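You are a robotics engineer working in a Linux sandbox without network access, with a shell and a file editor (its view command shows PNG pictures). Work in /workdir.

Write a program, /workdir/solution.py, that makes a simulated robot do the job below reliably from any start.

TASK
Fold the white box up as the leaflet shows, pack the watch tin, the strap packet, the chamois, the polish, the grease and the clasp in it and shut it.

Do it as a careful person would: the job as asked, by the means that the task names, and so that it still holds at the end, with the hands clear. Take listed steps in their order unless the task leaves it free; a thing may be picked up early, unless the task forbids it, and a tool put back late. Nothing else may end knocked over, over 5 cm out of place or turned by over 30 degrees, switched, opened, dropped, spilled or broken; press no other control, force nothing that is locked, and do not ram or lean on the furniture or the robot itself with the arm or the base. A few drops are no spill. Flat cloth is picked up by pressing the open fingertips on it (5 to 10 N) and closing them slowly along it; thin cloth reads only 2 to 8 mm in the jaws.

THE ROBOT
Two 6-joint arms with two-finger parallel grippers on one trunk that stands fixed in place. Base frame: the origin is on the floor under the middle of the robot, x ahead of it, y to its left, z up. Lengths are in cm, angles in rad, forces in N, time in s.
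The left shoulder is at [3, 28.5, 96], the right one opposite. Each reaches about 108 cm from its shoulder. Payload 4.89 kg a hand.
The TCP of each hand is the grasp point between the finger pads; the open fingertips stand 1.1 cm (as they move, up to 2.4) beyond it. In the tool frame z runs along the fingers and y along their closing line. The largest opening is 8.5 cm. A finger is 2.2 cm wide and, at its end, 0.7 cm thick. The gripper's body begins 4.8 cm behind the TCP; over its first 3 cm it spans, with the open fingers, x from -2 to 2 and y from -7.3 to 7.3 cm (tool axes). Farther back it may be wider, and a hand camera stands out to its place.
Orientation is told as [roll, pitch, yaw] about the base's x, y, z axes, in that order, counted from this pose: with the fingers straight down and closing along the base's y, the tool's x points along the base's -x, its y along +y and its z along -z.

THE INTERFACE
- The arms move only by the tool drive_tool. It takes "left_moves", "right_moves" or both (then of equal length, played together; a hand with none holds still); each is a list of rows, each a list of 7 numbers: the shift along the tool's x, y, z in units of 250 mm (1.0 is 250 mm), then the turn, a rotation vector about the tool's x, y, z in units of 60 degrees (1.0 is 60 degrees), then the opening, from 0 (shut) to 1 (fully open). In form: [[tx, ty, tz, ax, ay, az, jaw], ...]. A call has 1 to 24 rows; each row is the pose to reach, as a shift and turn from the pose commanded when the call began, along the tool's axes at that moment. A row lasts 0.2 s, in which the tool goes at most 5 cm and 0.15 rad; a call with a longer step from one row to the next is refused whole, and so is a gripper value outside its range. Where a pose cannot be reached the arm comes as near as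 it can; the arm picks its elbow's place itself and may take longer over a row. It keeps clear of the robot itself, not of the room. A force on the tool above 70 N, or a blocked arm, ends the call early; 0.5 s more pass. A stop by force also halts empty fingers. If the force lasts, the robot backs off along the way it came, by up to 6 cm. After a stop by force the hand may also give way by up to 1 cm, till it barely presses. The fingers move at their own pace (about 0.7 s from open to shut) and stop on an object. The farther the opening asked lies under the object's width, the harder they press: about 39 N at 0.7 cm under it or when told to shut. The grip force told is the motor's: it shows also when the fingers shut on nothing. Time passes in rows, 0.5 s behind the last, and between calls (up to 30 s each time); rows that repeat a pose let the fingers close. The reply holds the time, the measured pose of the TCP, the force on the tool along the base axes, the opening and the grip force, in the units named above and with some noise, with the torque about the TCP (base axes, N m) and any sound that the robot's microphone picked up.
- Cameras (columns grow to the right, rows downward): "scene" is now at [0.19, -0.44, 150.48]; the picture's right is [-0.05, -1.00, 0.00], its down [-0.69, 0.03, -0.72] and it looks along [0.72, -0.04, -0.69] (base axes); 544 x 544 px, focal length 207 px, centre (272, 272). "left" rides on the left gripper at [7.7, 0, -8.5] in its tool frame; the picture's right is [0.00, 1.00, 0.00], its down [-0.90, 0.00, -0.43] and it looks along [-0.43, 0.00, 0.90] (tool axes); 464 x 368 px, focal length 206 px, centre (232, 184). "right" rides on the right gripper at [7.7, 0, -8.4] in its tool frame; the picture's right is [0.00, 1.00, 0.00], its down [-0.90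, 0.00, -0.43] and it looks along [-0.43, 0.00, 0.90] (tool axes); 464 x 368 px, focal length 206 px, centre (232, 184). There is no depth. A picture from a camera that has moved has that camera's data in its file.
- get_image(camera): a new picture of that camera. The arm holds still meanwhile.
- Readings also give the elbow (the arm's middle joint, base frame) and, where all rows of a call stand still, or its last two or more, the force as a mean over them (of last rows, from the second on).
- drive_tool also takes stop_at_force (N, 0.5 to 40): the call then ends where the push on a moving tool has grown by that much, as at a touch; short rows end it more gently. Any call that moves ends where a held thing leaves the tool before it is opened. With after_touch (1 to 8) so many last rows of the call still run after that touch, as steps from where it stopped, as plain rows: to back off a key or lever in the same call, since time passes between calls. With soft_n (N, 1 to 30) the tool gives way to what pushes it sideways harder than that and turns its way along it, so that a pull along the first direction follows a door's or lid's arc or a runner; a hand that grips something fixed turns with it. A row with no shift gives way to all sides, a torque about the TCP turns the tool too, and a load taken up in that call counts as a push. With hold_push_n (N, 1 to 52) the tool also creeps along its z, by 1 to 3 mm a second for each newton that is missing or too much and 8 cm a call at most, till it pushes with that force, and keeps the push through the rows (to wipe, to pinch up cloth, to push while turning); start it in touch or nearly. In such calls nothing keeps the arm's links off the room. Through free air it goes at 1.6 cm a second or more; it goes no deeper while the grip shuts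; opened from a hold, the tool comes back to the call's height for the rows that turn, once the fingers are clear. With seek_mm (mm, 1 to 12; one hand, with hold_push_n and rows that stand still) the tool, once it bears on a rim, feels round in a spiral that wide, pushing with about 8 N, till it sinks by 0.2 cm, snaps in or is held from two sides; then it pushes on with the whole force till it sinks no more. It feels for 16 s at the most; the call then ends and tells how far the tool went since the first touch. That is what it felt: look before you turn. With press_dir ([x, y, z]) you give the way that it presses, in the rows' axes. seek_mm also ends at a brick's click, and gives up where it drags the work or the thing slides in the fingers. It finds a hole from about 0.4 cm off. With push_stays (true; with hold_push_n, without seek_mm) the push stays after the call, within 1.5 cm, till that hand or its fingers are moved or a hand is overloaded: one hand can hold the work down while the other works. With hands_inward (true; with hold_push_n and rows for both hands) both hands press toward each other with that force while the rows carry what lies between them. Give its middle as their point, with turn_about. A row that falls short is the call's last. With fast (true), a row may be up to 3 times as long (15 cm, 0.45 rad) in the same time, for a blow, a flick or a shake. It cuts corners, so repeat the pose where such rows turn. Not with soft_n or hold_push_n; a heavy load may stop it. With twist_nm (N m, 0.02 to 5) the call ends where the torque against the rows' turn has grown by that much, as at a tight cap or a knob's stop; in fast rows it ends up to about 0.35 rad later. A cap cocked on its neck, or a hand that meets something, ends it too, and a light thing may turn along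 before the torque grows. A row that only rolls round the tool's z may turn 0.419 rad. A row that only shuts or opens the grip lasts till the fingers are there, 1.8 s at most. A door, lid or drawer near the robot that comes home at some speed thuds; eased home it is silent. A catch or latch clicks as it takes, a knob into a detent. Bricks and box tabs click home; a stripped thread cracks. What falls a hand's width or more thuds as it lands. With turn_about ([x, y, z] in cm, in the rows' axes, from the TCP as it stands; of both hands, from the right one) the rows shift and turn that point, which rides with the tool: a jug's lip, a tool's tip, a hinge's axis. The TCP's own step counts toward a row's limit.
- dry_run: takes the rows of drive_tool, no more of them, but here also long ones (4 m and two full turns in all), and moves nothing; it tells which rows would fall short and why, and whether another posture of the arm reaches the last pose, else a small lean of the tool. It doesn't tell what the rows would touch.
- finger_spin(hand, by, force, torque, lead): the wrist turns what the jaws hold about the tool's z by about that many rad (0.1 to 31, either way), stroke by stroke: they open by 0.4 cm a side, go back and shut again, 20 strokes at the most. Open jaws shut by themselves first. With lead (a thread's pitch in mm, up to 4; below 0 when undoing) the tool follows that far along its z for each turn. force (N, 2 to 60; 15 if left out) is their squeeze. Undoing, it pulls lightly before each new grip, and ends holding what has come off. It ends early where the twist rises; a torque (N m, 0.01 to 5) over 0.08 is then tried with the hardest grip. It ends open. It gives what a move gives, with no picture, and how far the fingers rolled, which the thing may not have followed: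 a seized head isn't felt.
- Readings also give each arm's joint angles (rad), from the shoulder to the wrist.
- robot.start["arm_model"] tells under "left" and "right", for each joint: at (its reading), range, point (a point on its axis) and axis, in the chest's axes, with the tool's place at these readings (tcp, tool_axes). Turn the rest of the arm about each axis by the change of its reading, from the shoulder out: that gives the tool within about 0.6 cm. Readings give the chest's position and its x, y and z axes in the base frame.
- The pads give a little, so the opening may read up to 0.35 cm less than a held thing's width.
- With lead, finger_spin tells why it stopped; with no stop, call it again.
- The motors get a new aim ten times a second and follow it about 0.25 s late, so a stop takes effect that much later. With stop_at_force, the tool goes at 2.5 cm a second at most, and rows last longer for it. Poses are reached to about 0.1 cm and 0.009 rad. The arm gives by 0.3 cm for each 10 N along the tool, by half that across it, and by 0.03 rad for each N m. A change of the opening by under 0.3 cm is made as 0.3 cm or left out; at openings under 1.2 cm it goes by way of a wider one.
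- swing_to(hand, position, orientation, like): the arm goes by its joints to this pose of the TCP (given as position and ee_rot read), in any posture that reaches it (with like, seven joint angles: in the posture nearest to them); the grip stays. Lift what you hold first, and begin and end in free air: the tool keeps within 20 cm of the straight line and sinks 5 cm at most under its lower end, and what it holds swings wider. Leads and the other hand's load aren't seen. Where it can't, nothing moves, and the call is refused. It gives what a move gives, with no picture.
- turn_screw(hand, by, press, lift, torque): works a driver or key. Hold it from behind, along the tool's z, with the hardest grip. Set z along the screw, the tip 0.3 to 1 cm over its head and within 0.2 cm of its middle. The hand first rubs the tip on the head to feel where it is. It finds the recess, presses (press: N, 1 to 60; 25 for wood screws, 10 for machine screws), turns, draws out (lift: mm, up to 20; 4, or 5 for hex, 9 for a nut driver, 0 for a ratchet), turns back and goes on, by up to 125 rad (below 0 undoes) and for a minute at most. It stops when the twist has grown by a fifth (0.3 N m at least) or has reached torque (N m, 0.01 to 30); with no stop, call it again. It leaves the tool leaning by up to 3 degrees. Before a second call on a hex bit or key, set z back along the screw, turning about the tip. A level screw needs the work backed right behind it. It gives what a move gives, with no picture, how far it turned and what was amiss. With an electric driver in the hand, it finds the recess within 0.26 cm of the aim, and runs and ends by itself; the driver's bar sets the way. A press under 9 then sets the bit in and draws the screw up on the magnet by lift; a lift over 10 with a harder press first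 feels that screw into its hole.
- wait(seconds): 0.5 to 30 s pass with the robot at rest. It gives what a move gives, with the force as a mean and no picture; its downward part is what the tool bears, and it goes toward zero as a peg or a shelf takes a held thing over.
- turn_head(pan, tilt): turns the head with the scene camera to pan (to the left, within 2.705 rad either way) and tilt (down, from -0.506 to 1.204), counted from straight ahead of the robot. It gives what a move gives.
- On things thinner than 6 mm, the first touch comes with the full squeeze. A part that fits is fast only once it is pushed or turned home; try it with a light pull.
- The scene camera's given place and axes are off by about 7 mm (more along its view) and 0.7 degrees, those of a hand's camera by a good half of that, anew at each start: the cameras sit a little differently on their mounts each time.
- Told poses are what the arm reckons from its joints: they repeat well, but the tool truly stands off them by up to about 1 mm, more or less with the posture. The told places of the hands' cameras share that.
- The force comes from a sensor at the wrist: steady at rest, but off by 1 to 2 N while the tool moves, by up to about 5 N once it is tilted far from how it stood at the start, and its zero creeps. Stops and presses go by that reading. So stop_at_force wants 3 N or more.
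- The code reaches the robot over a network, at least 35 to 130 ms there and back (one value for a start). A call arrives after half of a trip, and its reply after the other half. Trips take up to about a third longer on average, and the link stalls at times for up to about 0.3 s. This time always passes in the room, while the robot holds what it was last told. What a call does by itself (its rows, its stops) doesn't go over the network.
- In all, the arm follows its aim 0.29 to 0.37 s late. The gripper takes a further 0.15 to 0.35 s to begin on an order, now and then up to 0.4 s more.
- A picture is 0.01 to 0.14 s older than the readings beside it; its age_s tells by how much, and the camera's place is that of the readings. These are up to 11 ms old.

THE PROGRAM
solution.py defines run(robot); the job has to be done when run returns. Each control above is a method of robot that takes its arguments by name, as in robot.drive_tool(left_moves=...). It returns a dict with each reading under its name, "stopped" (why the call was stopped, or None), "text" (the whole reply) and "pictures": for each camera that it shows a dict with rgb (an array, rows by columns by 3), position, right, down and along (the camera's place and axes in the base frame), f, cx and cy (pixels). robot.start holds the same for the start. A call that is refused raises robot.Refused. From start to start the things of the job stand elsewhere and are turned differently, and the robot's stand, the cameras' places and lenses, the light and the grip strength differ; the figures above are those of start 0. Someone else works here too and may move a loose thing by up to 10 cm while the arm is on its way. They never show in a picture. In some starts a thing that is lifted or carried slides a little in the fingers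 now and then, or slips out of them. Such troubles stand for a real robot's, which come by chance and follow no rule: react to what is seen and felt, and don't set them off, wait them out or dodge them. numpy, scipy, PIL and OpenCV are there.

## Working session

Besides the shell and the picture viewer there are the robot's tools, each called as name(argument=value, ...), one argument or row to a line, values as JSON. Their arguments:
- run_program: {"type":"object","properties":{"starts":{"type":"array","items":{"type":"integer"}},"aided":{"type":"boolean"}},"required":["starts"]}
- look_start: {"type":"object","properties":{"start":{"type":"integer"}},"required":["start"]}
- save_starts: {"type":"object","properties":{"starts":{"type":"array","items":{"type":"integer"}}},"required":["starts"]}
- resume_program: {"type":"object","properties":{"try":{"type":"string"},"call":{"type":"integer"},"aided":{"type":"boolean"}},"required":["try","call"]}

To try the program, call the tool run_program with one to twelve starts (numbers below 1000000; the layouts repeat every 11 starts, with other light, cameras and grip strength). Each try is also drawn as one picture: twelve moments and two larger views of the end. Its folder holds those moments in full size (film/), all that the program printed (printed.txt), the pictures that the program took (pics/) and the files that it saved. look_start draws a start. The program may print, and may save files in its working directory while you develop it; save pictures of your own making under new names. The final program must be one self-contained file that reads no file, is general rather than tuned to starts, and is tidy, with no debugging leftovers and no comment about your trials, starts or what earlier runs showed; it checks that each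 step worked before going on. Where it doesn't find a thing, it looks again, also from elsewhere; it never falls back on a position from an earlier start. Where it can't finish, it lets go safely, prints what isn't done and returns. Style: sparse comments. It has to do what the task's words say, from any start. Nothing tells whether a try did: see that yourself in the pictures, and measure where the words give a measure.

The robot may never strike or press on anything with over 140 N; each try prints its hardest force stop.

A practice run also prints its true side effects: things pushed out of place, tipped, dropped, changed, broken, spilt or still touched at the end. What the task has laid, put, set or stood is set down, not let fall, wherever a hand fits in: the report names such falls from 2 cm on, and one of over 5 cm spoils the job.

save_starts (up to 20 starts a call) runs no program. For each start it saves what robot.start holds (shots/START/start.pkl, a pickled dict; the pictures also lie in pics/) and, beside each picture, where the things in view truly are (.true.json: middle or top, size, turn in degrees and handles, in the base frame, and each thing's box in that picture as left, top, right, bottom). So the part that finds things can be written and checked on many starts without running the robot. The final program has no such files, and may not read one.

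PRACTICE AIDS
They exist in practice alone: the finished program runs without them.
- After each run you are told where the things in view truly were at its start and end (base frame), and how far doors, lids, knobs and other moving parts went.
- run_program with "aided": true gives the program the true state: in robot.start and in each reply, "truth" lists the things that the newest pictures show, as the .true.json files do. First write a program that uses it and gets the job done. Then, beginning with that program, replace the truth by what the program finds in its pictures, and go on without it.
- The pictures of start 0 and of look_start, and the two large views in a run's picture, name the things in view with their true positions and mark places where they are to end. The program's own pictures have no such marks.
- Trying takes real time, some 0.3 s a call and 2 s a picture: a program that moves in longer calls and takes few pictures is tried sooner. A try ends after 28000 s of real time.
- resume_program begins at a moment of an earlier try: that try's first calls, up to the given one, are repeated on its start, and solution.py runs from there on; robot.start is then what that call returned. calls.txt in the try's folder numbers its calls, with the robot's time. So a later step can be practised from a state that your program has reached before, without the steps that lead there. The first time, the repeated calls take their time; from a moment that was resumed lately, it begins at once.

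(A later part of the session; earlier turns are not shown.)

run_program(
  starts=[300,301,302,303,304,305,306,307,308,309,310],
  aided=true,
)

```text
start 300: the program ran to its end; ended at 762 s after 385 calls; force stops 0; side effects: none; picture: runs/061_start300/film.png
truly, at the start (base frame, cm): white box middle [79.3, -10.2, 74.1], turned 12.0 degrees; watch tin middle [97.5, -44.2, 75.1], turned -96.0 degrees; white box inside top [79.3, -10.0, 74.3], turned 12.0 degrees; strap packet middle [82.0, -37.4, 74.9], turned 64.0 degrees; chamois middle [95.8, 23.7, 74.8], turned -155.0 degrees; polish middle [62.0, -10.2, 74.9], turned -176.0 degrees; grease middle [76.6, 43.3, 74.9], turned 162.0 degrees; clasp middle [75.6, 29.5, 74.8], turned -126.0 degrees; white box left front ear middle [69.4, -23.7, 74.1], turned to -0.0 degrees (shut 90.0, open 0.0); white box left side middle [67.0, -12.7, 74.1], turned to 0.0 degrees (shut 90.0, open 0.0); white box lid flap middle [72.9, 20.9, 74.1], turned to 0.0 degrees (shut 90.0, open 0.0); white box left lid wing middle [63.5, 8.9, 74.1], turned to 0.0 degrees (shut 90.0, open 0.0); white box lid middle [74.9, 11.0, 74.1], turned to 0.0 degrees (shut 90.0, open 0.0); white box left back ear middle [64.8, -2.0, 74.1], turned to 0.0 degrees (shut 90.0, open 0.0); white box front wall middle [81.6, -21.0, 74.1], turned to -0.0 degrees (shut 90.0, open 0.0); white box wall top middle [82.2, -23.7, 74.1], turned to -0.0 degrees (shut 90.0, open 0.0)
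truly, at the end (base frame, cm): white box left lid wing middle [70.4, 9.9, 76.9], turned to 92.9 degrees (shut 90.0, open 0.0); white box right lid wing middle [70.1, -9.3, 76.9], turned to 92.3 degrees (shut 90.0, open 0.0); white box left side middle [69.9, 10.4, 76.6], turned to 91.5 degrees (shut 90.0, open 0.0); white box right side middle [69.6, -9.8, 76.6], turned to 89.8 degrees (shut 90.0, open 0.0); white box lid middle [70.5, 0.3, 78.8], turned to 93.7 degrees (shut 90.0, open 0.0); white box back wall middle [78.6, 0.2, 76.6], turned to 87.4 degrees (shut 90.0, open 0.0); white box wall top middle [61.4, 0.4, 78.9], turned to 94.8 degrees (shut 90.0, open 0.0); white box inner wall middle [61.8, 0.4, 76.5], turned to 84.3 degrees (shut 90.0, open 0.0); white box front wall middle [61.1, 0.5, 76.6], turned to 89.4 degrees (shut 90.0, open 0.0); leaflet middle [111.2, -6.6, 87.3], turned -89.0 degrees
truly, parts that move: white box left front ear turns from 90 (shut) to 0 (open) degrees: -0 at the start, -40.4 to 156.4 on the way, 89.6 at the end; white box left side turns from 90 (shut) to 0 (open) degrees: 0 at the start, 0 to 151.2 on the way, 91.5 at the end; white box lid flap turns from 90 (shut) to 0 (open) degrees: 0 at the start, -0.4 to 116.6 on the way, 86 at the end; white box left lid wing turns from 90 (shut) to 0 (open) degrees: 0 at the start, 0 to 172 on the way, 92.9 at the end; white box lid turns from 90 (shut) to 0 (open) degrees: 0 at the start, -1.3 to 93.7 on the way, 93.7 at the end; white box left back ear turns from 90 (shut) to 0 (open) degrees: 0 at the start, -40.3 to 168.9 on the way, 89.5 at the end; white box front wall turns from 90 (shut) to 0 (open) degrees: -0 at the start, -0.1 to 90.5 on the way, 89.4 at the end; white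 box wall top turns from 90 (shut) to 0 (open) degrees: -0 at the start, -0 to 94.9 on the way, 94.8 at the end
The box is folded, packed and shut.

start 301: the program ran to its end; ended at 730 s after 371 calls; force stops 0; side effects: none; picture: runs/061_start301/film.png
truly, at the start (base frame, cm): white box middle [80.7, -9.0, 74.1], turned -11.0 degrees; watch tin middle [93.6, -30.7, 75.1], turned 118.0 degrees; white box inside top [80.7, -8.9, 74.3], turned -11.0 degrees; strap packet middle [76.3, -36.2, 74.9], turned 7.0 degrees; chamois middle [92.9, 36.3, 74.8], turned -180.0 degrees; polish middle [91.5, -42.2, 74.9], turned 163.0 degrees; grease middle [70.0, 37.4, 74.9], turned -24.0 degrees; clasp middle [66.6, 12.9, 74.8], turned -37.0 degrees; white box left lid wing middle [73.5, 14.7, 74.1], turned to 0.0 degrees (shut 90.0, open 0.0); white box left back ear middle [70.5, 4.2, 74.1], turned to 0.0 degrees (shut 90.0, open 0.0); white box left side middle [68.3, -6.6, 74.1], turned to 0.0 degrees (shut 90.0, open 0.0); white box left front ear middle [66.2, -17.7, 74.1], turned to -0.0 degrees (shut 90.0, open 0.0); white box inner wall middle [77.5, -25.2, 74.1], turned to -0.0 degrees (shut 90.0, open 0.0); white box lid middle [84.8, 12.2, 74.1], turned to 0.0 degrees (shut 90.0, open 0.0); white box wall top middle [78.0, -22.6, 74.1], turned to -0.0 degrees (shut 90.0, open 0.0); white box back wall middle [82.8, 1.8, 74.1], turned to -0.0 degrees (shut 90.0, open 0.0)
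truly, at the end (base frame, cm): white box right lid wing middle [70.3, -9.1, 77.0], turned to 92.2 degrees (shut 90.0, open 0.0); white box left lid wing middle [70.4, 10.2, 77.0], turned to 92.6 degrees (shut 90.0, open 0.0); white box right side middle [69.9, -9.6, 76.6], turned to 89.6 degrees (shut 90.0, open 0.0); white box left side middle [70.0, 10.7, 76.6], turned to 91.5 degrees (shut 90.0, open 0.0); white box lid middle [70.6, 0.6, 78.8], turned to 93.3 degrees (shut 90.0, open 0.0); white box back wall middle [78.7, 0.5, 76.6], turned to 87.4 degrees (shut 90.0, open 0.0); white box wall top middle [61.6, 0.6, 78.9], turned to 92.9 degrees (shut 90.0, open 0.0); white box inner wall middle [62.0, 0.6, 76.6], turned to 86.3 degrees (shut 90.0, open 0.0); white box front wall middle [61.2, 0.6, 76.6], turned to 89.4 degrees (shut 90.0, open 0.0)
truly, parts that move: white box left lid wing turns from 90 (shut) to 0 (open) degrees: 0 at the start, 0 to 172 on the way, 92.6 at the end; white box left back ear turns from 90 (shut) to 0 (open) degrees: 0 at the start, -51 to 167.7 on the way, 89.5 at the end; white box left side turns from 90 (shut) to 0 (open) degrees: 0 at the start, 0 to 154.1 on the way, 91.5 at the end; white box left front ear turns from 90 (shut) to 0 (open) degrees: -0 at the start, -51.1 to 155.5 on the way, 89.6 at the end; white box inner wall turns from 90 (shut) to 0 (open) degrees: -0 at the start, -0 to 110.3 on the way, 86.3 at the end; white box lid turns from 90 (shut) to 0 (open) degrees: 0 at the start, -1.2 to 93.3 on the way, 93.3 at the end; white box wall top turns from 90 (shut) to 0 (open) degrees: -0 at the start, -0 to 92.9 on the way, 92.9 at the end; white box back wall turns from 90 (shut) to 0 (open) degrees: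 -0 at the start, -0.2 to 88 on the way, 87.4 at the end
The box is folded, packed and shut.

start 302: the program ran to its end; ended at 736 s after 359 calls; force stops 0; side effects: none; picture: runs/061_start302/film.png
truly, at the start (base frame, cm): white box middle [78.4, 0.1, 74.1], turned -14.0 degrees; watch tin middle [94.3, -27.8, 75.1], turned -13.0 degrees; white box inside top [78.5, 0.3, 74.3], turned -14.0 degrees; strap packet middle [79.2, -29.9, 74.9], turned 124.0 degrees; chamois middle [92.4, 44.6, 74.8], turned 43.0 degrees; polish middle [69.9, -30.1, 74.9], turned -115.0 degrees; grease middle [100.0, 31.4, 74.9], turned -34.0 degrees; clasp middle [67.0, 23.3, 74.8], turned 156.0 degrees; ink pad middle [33.5, -81.2, 76.8], turned 180.0 degrees; rubber stamp middle [22.5, -87.0, 79.9], turned 180.0 degrees
truly, at the end (base frame, cm): white box left lid wing middle [73.5, 9.8, 76.9], turned to 92.9 degrees (shut 90.0, open 0.0); white box right lid wing middle [73.1, -9.5, 76.9], turned to 92.0 degrees (shut 90.0, open 0.0); white box right side middle [72.7, -10.0, 76.6], turned to 89.4 degrees (shut 90.0, open 0.0); white box left side middle [73.1, 10.3, 76.6], turned to 91.5 degrees (shut 90.0, open 0.0); white box lid middle [73.6, 0.2, 78.8], turned to 93.6 degrees (shut 90.0, open 0.0); white box back wall middle [81.7, 0.0, 76.6], turned to 87.4 degrees (shut 90.0, open 0.0); white box wall top middle [64.5, 0.3, 78.9], turned to 91.6 degrees (shut 90.0, open 0.0); white box inner wall middle [64.9, 0.3, 76.6], turned to 87.6 degrees (shut 90.0, open 0.0); white box front wall middle [64.2, 0.4, 76.6], turned to 89.4 degrees (shut 90.0, open 0.0)
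truly, parts that move: white box left lid wing turns from 90 (shut) to 0 (open) degrees: 0 at the start, -0.3 to 172 on the way, 92.9 at the end; white box inner wall turns from 90 (shut) to 0 (open) degrees: -0 at the start, -0 to 110.4 on the way, 87.6 at the end; white box left back ear turns from 90 (shut) to 0 (open) degrees: 0 at the start, -44.5 to 167.1 on the way, 89.5 at the end; white box wall top turns from 90 (shut) to 0 (open) degrees: -0 at the start, -0 to 91.6 on the way, 91.6 at the end; white box front wall turns from 90 (shut) to 0 (open) degrees: -0 at the start, -0 to 90.5 on the way, 89.4 at the end; white box lid turns from 90 (shut) to 0 (open) degrees: 0 at the start, -1.3 to 93.6 on the way, 93.6 at the end; white box back wall turns from 90 (shut) to 0 (open) degrees: -0 at the start, -0.3 to 88.7 on the way, 87.4 at the end; white box left front ear turns from 90 (shut) to 0 (open) degrees: -0 at the start, -44.5 to 155.5 on the way, 89.6 at the end
The box is folded, packed and shut.

start 303: the program ran to its end; ended at 790 s after 417 calls; force stops 0; side effects: none; picture: runs/061_start303/film.png
truly, at the start (base frame, cm): white box middle [79.2, -5.6, 74.1], turned -6.0 degrees; watch tin middle [74.2, -40.2, 75.1], turned -82.0 degrees; white box inside top [79.2, -5.5, 74.3], turned -6.0 degrees; strap packet middle [96.9, -36.1, 74.9], turned -95.0 degrees; chamois middle [81.0, 47.2, 74.8], turned 127.0 degrees; polish middle [73.4, -31.4, 74.9], turned 178.0 degrees; grease middle [87.7, 30.2, 74.9], turned 180.0 degrees; clasp middle [69.8, 29.9, 74.8], turned -81.0 degrees; white box left lid wing middle [70.0, 17.4, 74.1], turned to 0.0 degrees (shut 90.0, open 0.0); white box inner wall middle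 [77.4, -22.0, 74.1], turned to -0.0 degrees (shut 90.0, open 0.0); white box lid flap middle [82.6, 25.9, 74.1], turned to 0.0 degrees (shut 90.0, open 0.0); white box wall top middle [77.7, -19.4, 74.1], turned to -0.0 degrees (shut 90.0, open 0.0); white box lid middle [81.5, 15.9, 74.1], turned to 0.0 degrees (shut 90.0, open 0.0); white box left back ear middle [67.9, 6.7, 74.1], turned to 0.0 degrees (shut 90.0, open 0.0); white box front wall middle [78.0, -16.6, 74.1], turned to -0.0 degrees (shut 90.0, open 0.0); white box left front ear middle [65.5, -15.5, 74.1], turned to -0.0 degrees (shut 90.0, open 0.0)
truly, at the end (base frame, cm): white box right lid wing middle [70.3, -9.5, 76.9], turned to 93.1 degrees (shut 90.0, open 0.0); white box right side middle [69.9, -10.1, 76.6], turned to 89.8 degrees (shut 90.0, open 0.0); white box left lid wing middle [70.6, 9.7, 76.9], turned to 93.1 degrees (shut 90.0, open 0.0); white box left side middle [70.2, 10.2, 76.6], turned to 91.4 degrees (shut 90.0, open 0.0); white box lid middle [70.7, 0.1, 78.8], turned to 93.6 degrees (shut 90.0, open 0.0); white box back wall middle [78.8, -0.1, 76.6], turned to 87.4 degrees (shut 90.0, open 0.0); white box wall top middle [61.7, 0.2, 78.9], turned to 94.8 degrees (shut 90.0, open 0.0); white box inner wall middle [62.0, 0.2, 76.5], turned to 84.3 degrees (shut 90.0, open 0.0); white box front wall middle [61.3, 0.2, 76.6], turned to 89.4 degrees (shut 90.0, open 0.0); leaflet middle [108.9, 1.9, 87.3], turned -87.0 degrees
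truly, parts that move: white box left lid wing turns from 90 (shut) to 0 (open) degrees: 0 at the start, -0.2 to 172 on the way, 93.1 at the end; white box inner wall turns from 90 (shut) to 0 (open) degrees: -0 at the start, -0 to 110.6 on the way, 84.3 at the end; white box lid flap turns from 90 (shut) to 0 (open) degrees: 0 at the start, 0 to 119.3 on the way, 86.1 at the end; white box wall top turns from 90 (shut) to 0 (open) degrees: -0 at the start, -0 to 94.8 on the way, 94.8 at the end; white box lid turns from 90 (shut) to 0 (open) degrees: 0 at the start, -1.2 to 93.6 on the way, 93.6 at the end; white box left back ear turns from 90 (shut) to 0 (open) degrees: 0 at the start, -47 to 168.1 on the way, 89.5 at the end; white box front wall turns from 90 (shut) to 0 (open) degrees: -0 at the start, -0 to 90.5 on the way, 89.4 at the end; white box left front ear turns from 90 (shut) to 0 (open) degrees: -0 at the start, -47 to 159.1 on the way, 89.6 at the end
Trying to pack the watch tin: the jaws missed the watch tin.
Trying to pack the chamois: stopped in row 6 (left hand): the held thing left the tool; the commanded pose is now the measured one.
The box is folded, packed and shut.

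start 304: the program ran to its end; ended at 784 s after 404 calls; force stops 0; side effects: none; picture: runs/061_start304/film.png
truly, at the start (base frame, cm): white box middle [80.0, -16.5, 74.1], turned 20.0 degrees; watch tin middle [69.3, -40.9, 75.1], turned 115.0 degrees; white box inside top [79.9, -16.4, 74.3], turned 20.0 degrees; strap packet middle [89.1, -53.3, 74.9], turned 77.0 degrees; chamois middle [86.5, 20.1, 74.8], turned 157.0 degrees; polish middle [94.5, -39.4, 74.9], turned 37.0 degrees; grease middle [94.9, 4.8, 74.9], turned -38.0 degrees; clasp middle [84.6, 27.1, 74.8], turned -130.0 degrees; white box left front ear middle [72.0, -31.4, 74.1], turned to -0.0 degrees (shut 90.0, open 0.0); white box left side middle [68.2, -20.8, 74.1], turned to 0.0 degrees (shut 90.0, open 0.0); white box inner wall middle [85.6, -32.1, 74.1], turned to -0.0 degrees (shut 90.0, open 0.0); white box wall top middle [84.7, -29.6, 74.1], turned to -0.0 degrees (shut 90.0, open 0.0); white box left back ear middle [64.5, -10.4, 74.1], turned to 0.0 degrees (shut 90.0, open 0.0)
truly, at the end (base frame, cm): white box right lid wing middle [69.9, -13.3, 76.9], turned to 92.8 degrees (shut 90.0, open 0.0); white box right side middle [69.4, -13.8, 76.6], turned to 89.7 degrees (shut 90.0, open 0.0); white box left lid wing middle [69.9, 5.9, 76.9], turned to 94.1 degrees (shut 90.0, open 0.0); white box left side middle [69.4, 6.4, 76.6], turned to 91.5 degrees (shut 90.0, open 0.0); white box lid middle [70.1, -3.6, 78.8], turned to 93.7 degrees (shut 90.0, open 0.0); white box back wall middle [78.2, -3.6, 76.6], turned to 87.4 degrees (shut 90.0, open 0.0); white box wall top middle [61.1, -3.6, 78.9], turned to 94.3 degrees (shut 90.0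, open 0.0); white box inner wall middle [61.5, -3.6, 76.5], turned to 84.8 degrees (shut 90.0, open 0.0); white box front wall middle [60.7, -3.6, 76.6], turned to 89.4 degrees (shut 90.0, open 0.0)
truly, parts that move: white box left front ear turns from 90 (shut) to 0 (open) degrees: -0 at the start, -27.2 to 154.7 on the way, 89.6 at the end; white box left side turns from 90 (shut) to 0 (open) degrees: 0 at the start, 0 to 147.3 on the way, 91.5 at the end; white box inner wall turns from 90 (shut) to 0 (open) degrees: -0 at the start, -0 to 110.7 on the way, 84.8 at the end; white box wall top turns from 90 (shut) to 0 (open) degrees: -0 at the start, -0 to 94.9 on the way, 94.3 at the end; white box left back ear turns from 90 (shut) to 0 (open) degrees: 0 at the start, -27.2 to 169.2 on the way, 89.5 at the end; white box lid flap turns from 90 (shut) to 0 (open) degrees: 0 at the start, -0.4 to 115.1 on the way, 86 at the end; white box front wall turns from 90 (shut) to 0 (open) degrees: -0 at the start, -0.3 to 90.5 on the way, 89.4 at the end; white box back wall turns from 90 (shut) to 0 (open) degrees: -0 at the start, -0.6 to 90.5 on the way, 87.4 at the end
Trying to raise the back wall and the lid: the box does not show as it should.
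The box is folded, packed and shut.

start 305: the program ran to its end; ended at 752 s after 388 calls; force stops 0; side effects: none; picture: runs/061_start305/film.png
truly, at the start (base frame, cm): white box middle [82.5, 1.3, 74.1], turned -4.0 degrees; watch tin middle [97.3, -32.3, 75.1], turned -63.0 degrees; white box inside top [82.5, 1.4, 74.3], turned -4.0 degrees; strap packet middle [72.4, -22.6, 74.9], turned 122.0 degrees; chamois middle [91.1, 51.3, 74.8], turned 62.0 degrees; polish middle [66.3, -37.6, 74.9], turned 45.0 degrees; grease middle [82.1, 40.0, 74.9], turned -2.0 degrees; clasp middle [72.7, 37.4, 74.8], turned -96.0 degrees; white box left front ear middle [69.1, -9.0, 74.1], turned to -0.0 degrees (shut 90.0, open 0.0); white box inner wall middle [81.3, -15.2, 74.1], turned to -0.0 degrees (shut 90.0, open 0.0); white box wall top middle [81.5, -12.5, 74.1], turned to -0.0 degrees (shut 90.0, open 0.0); white box front wall middle [81.7, -9.8, 74.1], turned to -0.0 degrees (shut 90.0, open 0.0); white box left side middle [70.0, 2.2, 74.1], turned to 0.0 degrees (shut 90.0, open 0.0); white box right front ear middle [94.2, -10.9, 74.1], turned to -0.0 degrees (shut 90.0, open 0.0); white box left back ear middle [70.8, 13.2, 74.1], turned to 0.0 degrees (shut 90.0, open 0.0); white box right side middle [95.0, 0.3, 74.1], turned to 0.0 degrees (shut 90.0, open 0.0)
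truly, at the end (base frame, cm): white box left lid wing middle [70.4, 9.3, 76.9], turned to 93.4 degrees (shut 90.0, open 0.0); white box right lid wing middle [70.1, -9.9, 76.9], turned to 93.0 degrees (shut 90.0, open 0.0); white box right side middle [69.7, -10.5, 76.6], turned to 89.8 degrees (shut 90.0, open 0.0); white box left side middle [69.9, 9.8, 76.6], turned to 91.5 degrees (shut 90.0, open 0.0); white box lid middle [70.5, -0.3, 78.8], turned to 93.8 degrees (shut 90.0, open 0.0); white box back wall middle [78.6, -0.4, 76.6], turned to 87.5 degrees (shut 90.0, open 0.0); white box wall top middle [61.5, -0.2, 78.9], turned to 94.9 degrees (shut 90.0, open 0.0); white box inner wall middle [61.9, -0.2, 76.5], turned to 84.3 degrees (shut 90.0, open 0.0); white box front wall middle [61.1, -0.2, 76.6], turned to 89.4 degrees (shut 90.0, open 0.0); leaflet middle [109.8, 14.8, 87.3], turned -93.0 degrees
truly, parts that move: white box left front ear turns from 90 (shut) to 0 (open) degrees: -0 at the start, -73.5 to 157.4 on the way, 89.6 at the end; white box inner wall turns from 90 (shut) to 0 (open) degrees: -0 at the start, -0 to 110.4 on the way, 84.3 at the end; white box wall top turns from 90 (shut) to 0 (open) degrees: -0 at the start, -0 to 95 on the way, 94.9 at the end; white box front wall turns from 90 (shut) to 0 (open) degrees: -0 at the start, -0 to 90.5 on the way, 89.4 at the end; white box left side turns from 90 (shut) to 0 (open) degrees: 0 at the start, 0 to 160.2 on the way, 91.5 at the end; white box right front ear turns from 90 (shut) to 0 (open) degrees: -0 at the start, -48.5 to 157 on the way, 89.6 at the end; white box left back ear turns from 90 (shut) to 0 (open) degrees: 0 at the start, -73.5 to 167.9 on the way, 89.5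 at the end; white box right side turns from 90 (shut) to 0 (open) degrees: 0 at the start, 0 to 153.5 on the way, 89.8 at the end
The box is folded, packed and shut.

start 306: the program ran to its end; ended at 745 s after 395 calls; force stops 0; side effects: none; picture: runs/061_start306/film.png
truly, at the start (base frame, cm): white box middle [79.4, -11.5, 74.1], turned 161.0 degrees; watch tin middle [93.8, -41.9, 75.1], turned 161.0 degrees; white box inside top [79.4, -11.6, 74.3], turned 161.0 degrees; strap packet middle [78.9, -52.5, 74.9], turned 118.0 degrees; chamois middle [88.3, 31.0, 74.8], turned -20.0 degrees; polish middle [98.1, -49.2, 74.9], turned -106.0 degrees; grease middle [108.5, 15.1, 74.9], turned -146.0 degrees; clasp middle [69.7, 30.8, 74.8], turned -128.0 degrees; white box lid middle [72.3, -31.9, 74.1], turned to -0.0 degrees (shut 90.0, open 0.0); white box lid flap middle [69.0, -41.5, 74.1], turned to 0.0 degrees (shut 90.0, open 0.0); white box right lid wing middle [61.3, -28.4, 74.1], turned to 0.0 degrees (shut 90.0, open 0.0); white box left lid wing middle [83.1, -36.0, 74.1], turned to 0.0 degrees (shut 90.0, open 0.0); white box back wall middle [75.8, -22.0, 74.1], turned to -0.0 degrees (shut 90.0, open 0.0); white box right back ear middle [64.0, -17.8, 74.1], turned to 0.0 degrees (shut 90.0, open 0.0); white box left back ear middle [87.7, -26.0, 74.1], turned to 0.0 degrees (shut 90.0, open 0.0); white box right front ear middle [71.3, 3.3, 74.1], turned to -0.0 degrees (shut 90.0, open 0.0)
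truly, at the end (base frame, cm): white box left lid wing middle [73.4, 9.5, 77.1], turned to 93.4 degrees (shut 90.0, open 0.0); white box right lid wing middle [73.0, -9.6, 77.1], turned to 92.8 degrees (shut 90.0, open 0.0); white box left side middle [73.0, 10.0, 76.6], turned to 91.5 degrees (shut 90.0, open 0.0); white box right side middle [72.6, -10.2, 76.6], turned to 89.6 degrees (shut 90.0, open 0.0); white box lid middle [73.5, 0.0, 78.9], turned to 92.7 degrees (shut 90.0, open 0.0); white box back wall middle [81.6, -0.2, 76.6], turned to 87.4 degrees (shut 90.0, open 0.0); white box wall top middle [64.5, 0.1, 78.9], turned to 93.2 degrees (shut 90.0, open 0.0); white box lid flap middle [65.3, 0.1, 76.9], turned to 86.8 degrees (shut 90.0, open 0.0); white box inner wall middle [64.9, 0.1, 76.6], turned to 85.9 degrees (shut 90.0, open 0.0); white box front wall middle [64.1, 0.1, 76.6], turned to 89.4 degrees (shut 90.0, open 0.0); leaflet middle [116.1, -16.5, 87.3], turned -93.0 degrees
truly, parts that move: white box lid turns from 90 (shut) to 0 (open) degrees: -0 at the start, -1.3 to 92.7 on the way, 92.7 at the end; white box lid flap turns from 90 (shut) to 0 (open) degrees: 0 at the start, -0.5 to 119 on the way, 86.8 at the end; white box right lid wing turns from 90 (shut) to 0 (open) degrees: 0 at the start, -0.2 to 172 on the way, 92.8 at the end; white box left lid wing turns from 90 (shut) to 0 (open) degrees: 0 at the start, -0.3 to 172 on the way, 93.4 at the end; white box back wall turns from 90 (shut) to 0 (open) degrees: -0 at the start, -0.1 to 90 on the way, 87.4 at the end; white box right back ear turns from 90 (shut) to 0 (open) degrees: 0 at the start, -34.6 to 168.8 on the way, 89.4 at the end; white box left back ear turns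 from 90 (shut) to 0 (open) degrees: 0 at the start, -44.7 to 168.3 on the way, 89.5 at the end; white box right front ear turns from 90 (shut) to 0 (open) degrees: -0 at the start, -34.7 to 155.6 on the way, 89.6 at the end
Trying to pack the strap packet: stopped in row 9 (right hand): the held thing left the tool; the commanded pose is now the measured one.
The box is folded, packed and shut.

start 307: the program ran to its end; ended at 741 s after 380 calls; force stops 0; side effects: none; picture: runs/061_start307/film.png
truly, at the start (base frame, cm): white box middle [75.4, -19.4, 74.1], turned -17.0 degrees; watch tin middle [67.9, -44.5, 75.1], turned -146.0 degrees; white box inside top [75.4, -19.3, 74.3], turned -17.0 degrees; strap packet middle [72.5, -57.0, 74.9], turned -100.0 degrees; chamois middle [88.2, 30.6, 74.8], turned -138.0 degrees; polish middle [65.2, -55.4, 74.9], turned -154.0 degrees; grease middle [76.2, 19.4, 74.9], turned -161.0 degrees; clasp middle [64.4, 3.2, 74.8], turned 140.0 degrees; white box left front ear middle [60.2, -26.6, 74.1], turned to -0.0 degrees (shut 90.0, open 0.0); white box inner wall middle [70.7, -35.3, 74.1], turned to -0.0 degrees (shut 90.0, open 0.0); white box wall top middle [71.5, -32.7, 74.1], turned to -0.0 degrees (shut 90.0, open 0.0); white box left lid wing middle [70.6, 4.9, 74.1], turned to 0.0 degrees (shut 90.0, open 0.0); white box left back ear middle [66.5, -5.3, 74.1], turned to 0.0 degrees (shut 90.0, open 0.0); white box front wall middle [72.2, -30.1, 74.1], turned to -0.0 degrees (shut 90.0, open 0.0); white box left side middle [63.3, -15.9, 74.1], turned to 0.0 degrees (shut 90.0, open 0.0); white box lid middle [81.6, 1.3, 74.1], turned to 0.0 degrees (shut 90.0, open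 0.0)
truly, at the end (base frame, cm): white box right lid wing middle [70.2, -9.4, 76.9], turned to 93.3 degrees (shut 90.0, open 0.0); white box left lid wing middle [70.5, 9.8, 76.9], turned to 93.5 degrees (shut 90.0, open 0.0); white box right side middle [69.8, -10.0, 76.6], turned to 89.8 degrees (shut 90.0, open 0.0); white box left side middle [70.1, 10.3, 76.6], turned to 91.5 degrees (shut 90.0, open 0.0); white box lid middle [70.6, 0.2, 78.8], turned to 93.5 degrees (shut 90.0, open 0.0); white box back wall middle [78.7, 0.1, 76.6], turned to 87.4 degrees (shut 90.0, open 0.0); white box wall top middle [61.6, 0.3, 78.9], turned to 94.0 degrees (shut 90.0, open 0.0); white box inner wall middle [61.9, 0.3, 76.5], turned to 85.1 degrees (shut 90.0, open 0.0); white box front wall middle [61.2, 0.3, 76.6], turned to 89.4 degrees (shut 90.0, open 0.0); leaflet middle [110.5, -3.3, 87.3], turned -88.0 degrees
truly, parts that move: white box left front ear turns from 90 (shut) to 0 (open) degrees: -0 at the start, -45.9 to 157.6 on the way, 89.6 at the end; white box inner wall turns from 90 (shut) to 0 (open) degrees: -0 at the start, -0 to 110.4 on the way, 85.1 at the end; white box wall top turns from 90 (shut) to 0 (open) degrees: -0 at the start, -0 to 94 on the way, 94 at the end; white box left lid wing turns from 90 (shut) to 0 (open) degrees: 0 at the start, -0.6 to 172 on the way, 93.5 at the end; white box left back ear turns from 90 (shut) to 0 (open) degrees: 0 at the start, -45.8 to 168.7 on the way, 89.5 at the end; white box front wall turns from 90 (shut) to 0 (open) degrees: -0 at the start, -0 to 90.5 on the way, 89.4 at the end; white box left side turns from 90 (shut) to 0 (open) degrees: 0 at the start, 0 to 152.8 on the way, 91.5 at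 the end; white box lid turns from 90 (shut) to 0 (open) degrees: 0 at the start, -1.3 to 93.5 on the way, 93.5 at the end
The box is folded, packed and shut.

start 308: the program ran to its end; ended at 699 s after 358 calls; force stops 0; side effects: none; picture: runs/061_start308/film.png
truly, at the start (base frame, cm): white box middle [75.9, -7.0, 74.1], turned -23.0 degrees; watch tin middle [98.1, -51.0, 75.1], turned 47.0 degrees; white box inside top [76.0, -6.9, 74.3], turned -23.0 degrees; strap packet middle [82.6, -52.8, 74.9], turned 75.0 degrees; chamois middle [81.9, 33.1, 74.8], turned 13.0 degrees; polish middle [77.0, -35.9, 74.9], turned -19.0 degrees; grease middle [93.8, 29.4, 74.9], turned 21.0 degrees; clasp middle [66.9, 22.6, 74.8], turned -130.0 degrees; white box inner wall middle [69.6, -22.3, 74.1], turned to -0.0 degrees (shut 90.0, open 0.0); white box wall top middle [70.6, -19.8, 74.1], turned to -0.0 degrees (shut 90.0, open 0.0); white box front wall middle [71.7, -17.2, 74.1], turned to -0.0 degrees (shut 90.0, open 0.0); white box right front ear middle [83.2, -22.2, 74.1], turned to -0.0 degrees (shut 90.0, open 0.0); white box left front ear middle [60.0, -12.6, 74.1], turned to -0.0 degrees (shut 90.0, open 0.0); white box left lid wing middle [73.7, 17.7, 74.1], turned to 0.0 degrees (shut 90.0, open 0.0); white box left back ear middle [68.6, 8.0, 74.1], turned to 0.0 degrees (shut 90.0, open 0.0); white box left side middle [64.3, -2.2, 74.1], turned to 0.0 degrees (shut 90.0, open 0.0)
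truly, at the end (base frame, cm): white box left lid wing middle [70.3, 9.9, 77.0], turned to 93.6 degrees (shut 90.0, open 0.0); white box right lid wing middle [70.2, -9.3, 77.0], turned to 92.9 degrees (shut 90.0, open 0.0); white box left side middle [69.9, 10.4, 76.6], turned to 91.5 degrees (shut 90.0, open 0.0); white box right side middle [69.8, -9.8, 76.6], turned to 89.8 degrees (shut 90.0, open 0.0); white box lid middle [70.5, 0.4, 78.9], turned to 93.0 degrees (shut 90.0, open 0.0); white box back wall middle [78.6, 0.3, 76.6], turned to 87.4 degrees (shut 90.0, open 0.0); white box wall top middle [61.5, 0.4, 78.9], turned to 94.7 degrees (shut 90.0, open 0.0); white box lid flap middle [62.3, 0.4, 76.9], turned to 86.6 degrees (shut 90.0, open 0.0); white box inner wall middle [61.9, 0.4, 76.5], turned to 84.4 degrees (shut 90.0, open 0.0); white box front wall middle [61.2, 0.4, 76.6], turned to 89.4 degrees (shut 90.0, open 0.0); leaflet middle [108.5, -10.7, 87.3], turned -91.0 degrees
truly, parts that move: white box inner wall turns from 90 (shut) to 0 (open) degrees: -0 at the start, -0 to 110.5 on the way, 84.4 at the end; white box wall top turns from 90 (shut) to 0 (open) degrees: -0 at the start, -0 to 94.8 on the way, 94.7 at the end; white box front wall turns from 90 (shut) to 0 (open) degrees: -0 at the start, -0 to 90.5 on the way, 89.4 at the end; white box right front ear turns from 90 (shut) to 0 (open) degrees: -0 at the start, -51 to 156.2 on the way, 89.6 at the end; white box left front ear turns from 90 (shut) to 0 (open) degrees: -0 at the start, -37.7 to 155.8 on the way, 89.6 at the end; white box left lid wing turns from 90 (shut) to 0 (open) degrees: 0 at the start, 0 to 172 on the way, 93.6 at the end; white box left back ear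 turns from 90 (shut) to 0 (open) degrees: 0 at the start, -37.7 to 168.7 on the way, 89.5 at the end; white box left side turns from 90 (shut) to 0 (open) degrees: 0 at the start, 0 to 150.5 on the way, 91.5 at the end
The box is folded, packed and shut.

start 309: the program ran to its end; ended at 686 s after 346 calls; force stops 0; side effects: none; picture: runs/061_start309/film.png
truly, at the start (base frame, cm): white box middle [79.3, -3.1, 74.1], turned -17.0 degrees; watch tin middle [102.9, -35.8, 75.1], turned 122.0 degrees; white box inside top [79.4, -2.9, 74.3], turned -17.0 degrees; strap packet middle [63.5, -35.0, 74.9], turned -87.0 degrees; chamois middle [91.0, 44.4, 74.8], turned -1.0 degrees; polish middle [84.2, -29.7, 74.9], turned -79.0 degrees; grease middle [97.3, 32.4, 74.9], turned -74.0 degrees; clasp middle [81.0, 41.1, 74.8], turned 172.0 degrees; white box left lid wing middle [74.6, 21.2, 74.1], turned to 0.0 degrees (shut 90.0, open 0.0); white box left front ear middle [64.1, -10.2, 74.1], turned to -0.0 degrees (shut 90.0, open 0.0); white box inner wall middle [74.5, -18.9, 74.1], turned to -0.0 degrees (shut 90.0, open 0.0); white box wall top middle [75.3, -16.3, 74.1], turned to -0.0 degrees (shut 90.0, open 0.0); white box front wall middle [76.1, -13.7, 74.1], turned to -0.0 degrees (shut 90.0, open 0.0); white box left back ear middle [70.5, 11.1, 74.1], turned to 0.0 degrees (shut 90.0, open 0.0); white box lid flap middle [88.5, 27.3, 74.1], turned to 0.0 degrees (shut 90.0, open 0.0); white box left side middle [67.3, 0.5, 74.1], turned to 0.0 degrees (shut 90.0, open 0.0)
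truly, at the end (base frame, cm): white box right lid wing middle [70.0, -9.0, 76.9], turned to 91.6 degrees (shut 90.0, open 0.0); white box left lid wing middle [70.8, 10.2, 76.9], turned to 93.2 degrees (shut 90.0, open 0.0); white box right side middle [69.6, -9.5, 76.6], turned to 89.8 degrees (shut 90.0, open 0.0); white box left side middle [70.3, 10.7, 76.6], turned to 91.5 degrees (shut 90.0, open 0.0); white box lid middle [70.7, 0.6, 78.8], turned to 93.8 degrees (shut 90.0, open 0.0); white box back wall middle [78.7, 0.3, 76.6], turned to 87.4 degrees (shut 90.0, open 0.0); white box wall top middle [61.6, 1.0, 78.9], turned to 94.8 degrees (shut 90.0, open 0.0); white box inner wall middle [62.0, 1.0, 76.5], turned to 84.4 degrees (shut 90.0, open 0.0); white box front wall middle [61.3, 1.0, 76.6], turned to 89.4 degrees (shut 90.0, open 0.0)
truly, parts that move: white box left lid wing turns from 90 (shut) to 0 (open) degrees: 0 at the start, -0.1 to 172 on the way, 93.2 at the end; white box left front ear turns from 90 (shut) to 0 (open) degrees: -0 at the start, -51.5 to 156.7 on the way, 89.6 at the end; white box inner wall turns from 90 (shut) to 0 (open) degrees: -0 at the start, -0 to 110.6 on the way, 84.4 at the end; white box wall top turns from 90 (shut) to 0 (open) degrees: -0 at the start, -0 to 94.8 on the way, 94.8 at the end; white box front wall turns from 90 (shut) to 0 (open) degrees: -0 at the start, -0 to 90.5 on the way, 89.4 at the end; white box left back ear turns from 90 (shut) to 0 (open) degrees: 0 at the start, -51.4 to 167.7 on the way, 89.5 at the end; white box lid flap turns from 90 (shut) to 0 (open) degrees: 0 at the start, 0 to 118.4 on the way, 85.9 at the end; white box left side turns from 90 (shut) to 0 (open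) degrees: 0 at the start, 0 to 154.3 on the way, 91.5 at the end
The box is folded, packed and shut.

start 310: the program ran to its end; ended at 761 s after 404 calls; force stops 0; side effects: none; picture: runs/061_start310/film.png
truly, at the start (base frame, cm): white box middle [82.4, -6.3, 74.1], turned 31.0 degrees; watch tin middle [78.4, -31.2, 75.1], turned -5.0 degrees; white box inside top [82.3, -6.2, 74.3], turned 31.0 degrees; strap packet middle [79.3, -42.6, 74.9], turned -50.0 degrees; chamois middle [72.8, 32.1, 74.8], turned -79.0 degrees; polish middle [90.6, -36.3, 74.9], turned 71.0 degrees; grease middle [82.8, 50.7, 74.9], turned -53.0 degrees; clasp middle [78.2, 39.6, 74.8], turned -70.0 degrees; white box lid flap middle [66.3, 21.0, 74.1], turned to 0.0 degrees (shut 90.0, open 0.0); white box right lid wing middle [81.2, 18.5, 74.1], turned to 0.0 degrees (shut 90.0, open 0.0); white box lid middle [71.4, 12.3, 74.1], turned to -0.0 degrees (shut 90.0, open 0.0); white box right back ear middle [87.6, 9.6, 74.1], turned to 0.0 degrees (shut 90.0, open 0.0); white box left front ear middle [77.3, -22.4, 74.1], turned to -0.0 degrees (shut 90.0, open 0.0); white box left lid wing middle [61.3, 6.7, 74.1], turned to 0.0 degrees (shut 90.0, open 0.0); white box back wall middle [76.8, 3.2, 74.1], turned to -0.0 degrees (shut 90.0, open 0.0); white box left side middle [71.6, -12.7, 74.1], turned to 0.0 degrees (shut 90.0, open 0.0)
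truly, at the end (base frame, cm): white box right lid wing middle [73.6, -9.1, 76.9], turned to 91.5 degrees (shut 90.0, open 0.0); white box right side middle [73.1, -9.6, 76.6], turned to 89.8 degrees (shut 90.0, open 0.0); white box left lid wing middle [73.7, 10.1, 76.9], turned to 93.1 degrees (shut 90.0, open 0.0); white box left side middle [73.3, 10.6, 76.6], turned to 91.5 degrees (shut 90.0, open 0.0); white box lid middle [73.9, 0.5, 78.7], turned to 93.9 degrees (shut 90.0, open 0.0); white box back wall middle [82.0, 0.4, 76.6], turned to 87.5 degrees (shut 90.0, open 0.0); white box wall top middle [64.9, 0.6, 78.9], turned to 94.4 degrees (shut 90.0, open 0.0); white box lid flap middle [65.7, 0.6, 76.6], turned to 85.7 degrees (shut 90.0, open 0.0); white box inner wall middle [65.2, 0.6, 76.5], turned to 84.8 degrees (shut 90.0, open 0.0); white box front wall middle [64.5, 0.6, 76.6], turned to 89.4 degrees (shut 90.0, open 0.0); leaflet middle [112.4, -8.9, 87.3], turned -88.0 degrees
truly, parts that move: white box lid flap turns from 90 (shut) to 0 (open) degrees: 0 at the start, -0.4 to 118.2 on the way, 85.7 at the end; white box right lid wing turns from 90 (shut) to 0 (open) degrees: 0 at the start, -0.2 to 172 on the way, 91.5 at the end; white box lid turns from 90 (shut) to 0 (open) degrees: -0 at the start, -1.4 to 93.9 on the way, 93.9 at the end; white box right back ear turns from 90 (shut) to 0 (open) degrees: 0 at the start, -45.3 to 168 on the way, 89.4 at the end; white box left front ear turns from 90 (shut) to 0 (open) degrees: -0 at the start, -38.6 to 155.9 on the way, 89.6 at the end; white box left lid wing turns from 90 (shut) to 0 (open) degrees: 0 at the start, 0 to 172 on the way, 93.1 at the end; white box back wall turns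 from 90 (shut) to 0 (open) degrees: -0 at the start, -0 to 89 on the way, 87.5 at the end; white box left side turns from 90 (shut) to 0 (open) degrees: 0 at the start, 0 to 150.7 on the way, 91.5 at the end
Trying to pack the grease: stopped in row 16 (left hand): the held thing left the tool; the commanded pose is now the measured one.
Trying to pack the grease: stopped in row 6 (left hand): the held thing left the tool; the commanded pose is now the measured one.
The box is folded, packed and shut.
```

```bash
cd /workdir; cat src/*.py src/z_run.txt > tmp/final_061.py; sed -n '/== raise the back/,/== pack the watch/p' runs/061_start304/log.txt | cut -c1-170; for r in runs/061*; do echo $r $(grep -c " tab " $r/log.txt) $(grep -h " look" $r/log.txt | awk '{print $5}' | sort -n | head -3 | tr '\n' ' '); done
```

```text
== raise the back wall and the lid call 190 t 383.0 cpu 19
 look 193 over_tray q 0.72 62.1 0.0 -90.6 err [-0.04 -0.25  0.  ] 0.2 top=87/92 inner=92/87 ERf=84/90
 look 212 beside_box q 0.16 70.0 -0.0 -90.6 lid=32 back=40 err [-3.77 11.26  0.  ] -1.4 back=40/27 lid=32/-1
FAILED the box does not show as it should ['raise_lid:1477', 'look:1595', 'look:1255']
== raise the back wall and the lid call 214 t 435.6 cpu 22
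 look 217 over_tray q 0.38 59.2 -3.6 -89.6 err [-0.07  0.51  0.  ] -0.3 back=35/27 lid=41/-1
 look 236 beside_box q 0.85 69.7 -3.7 -89.9 lid=31 back=43 err [-0.02 -0.33  0.  ] 0.1 
== bend the flap call 236 t 480.8 cpu 25
 look 239 beside_box q 0.80 69.7 -3.7 -89.9 lid=31 back=43 err [-0.02 -0.33  0.  ] 0.1 
 look 249 beside_box q 0.80 69.7 -3.7 -89.9 lid=31 flap=57 back=37 err [-0.04 -0.33  0.  ] 0.1 
== fold in the wings call 249 t 511.7 cpu 28
 look 252 beside_box q 0.78 69.7 -3.7 -89.9 lid=31 back=37 err [-0.04 -0.33  0.  ] 0.1 
 look 272 beside_box q 0.72 69.3 -3.6 -90.3 lid=34 WL=93 WR=94 back=37 err [-0.05 -0.32  0.  ] -0.3 
== pack the watch tin call 272 t 581.5 cpu 32
runs/061_start300 10 0.71 0.72 0.73
runs/061_start301 7 0.55 0.71 0.73
runs/061_start302 7 0.68 0.69 0.71
runs/061_start303 7 0.65 0.65 0.68
runs/061_start304 7 0.16 0.38 0.60
runs/061_start305 11 0.60 0.66 0.69
runs/061_start306 7 0.52 0.52 0.52
runs/061_start307 7 0.66 0.67 0.68
runs/061_start308 7 0.53 0.64 0.68
runs/061_start309 7 0.60 0.71 0.72
runs/061_start310 7 0.58 0.59 0.61
```

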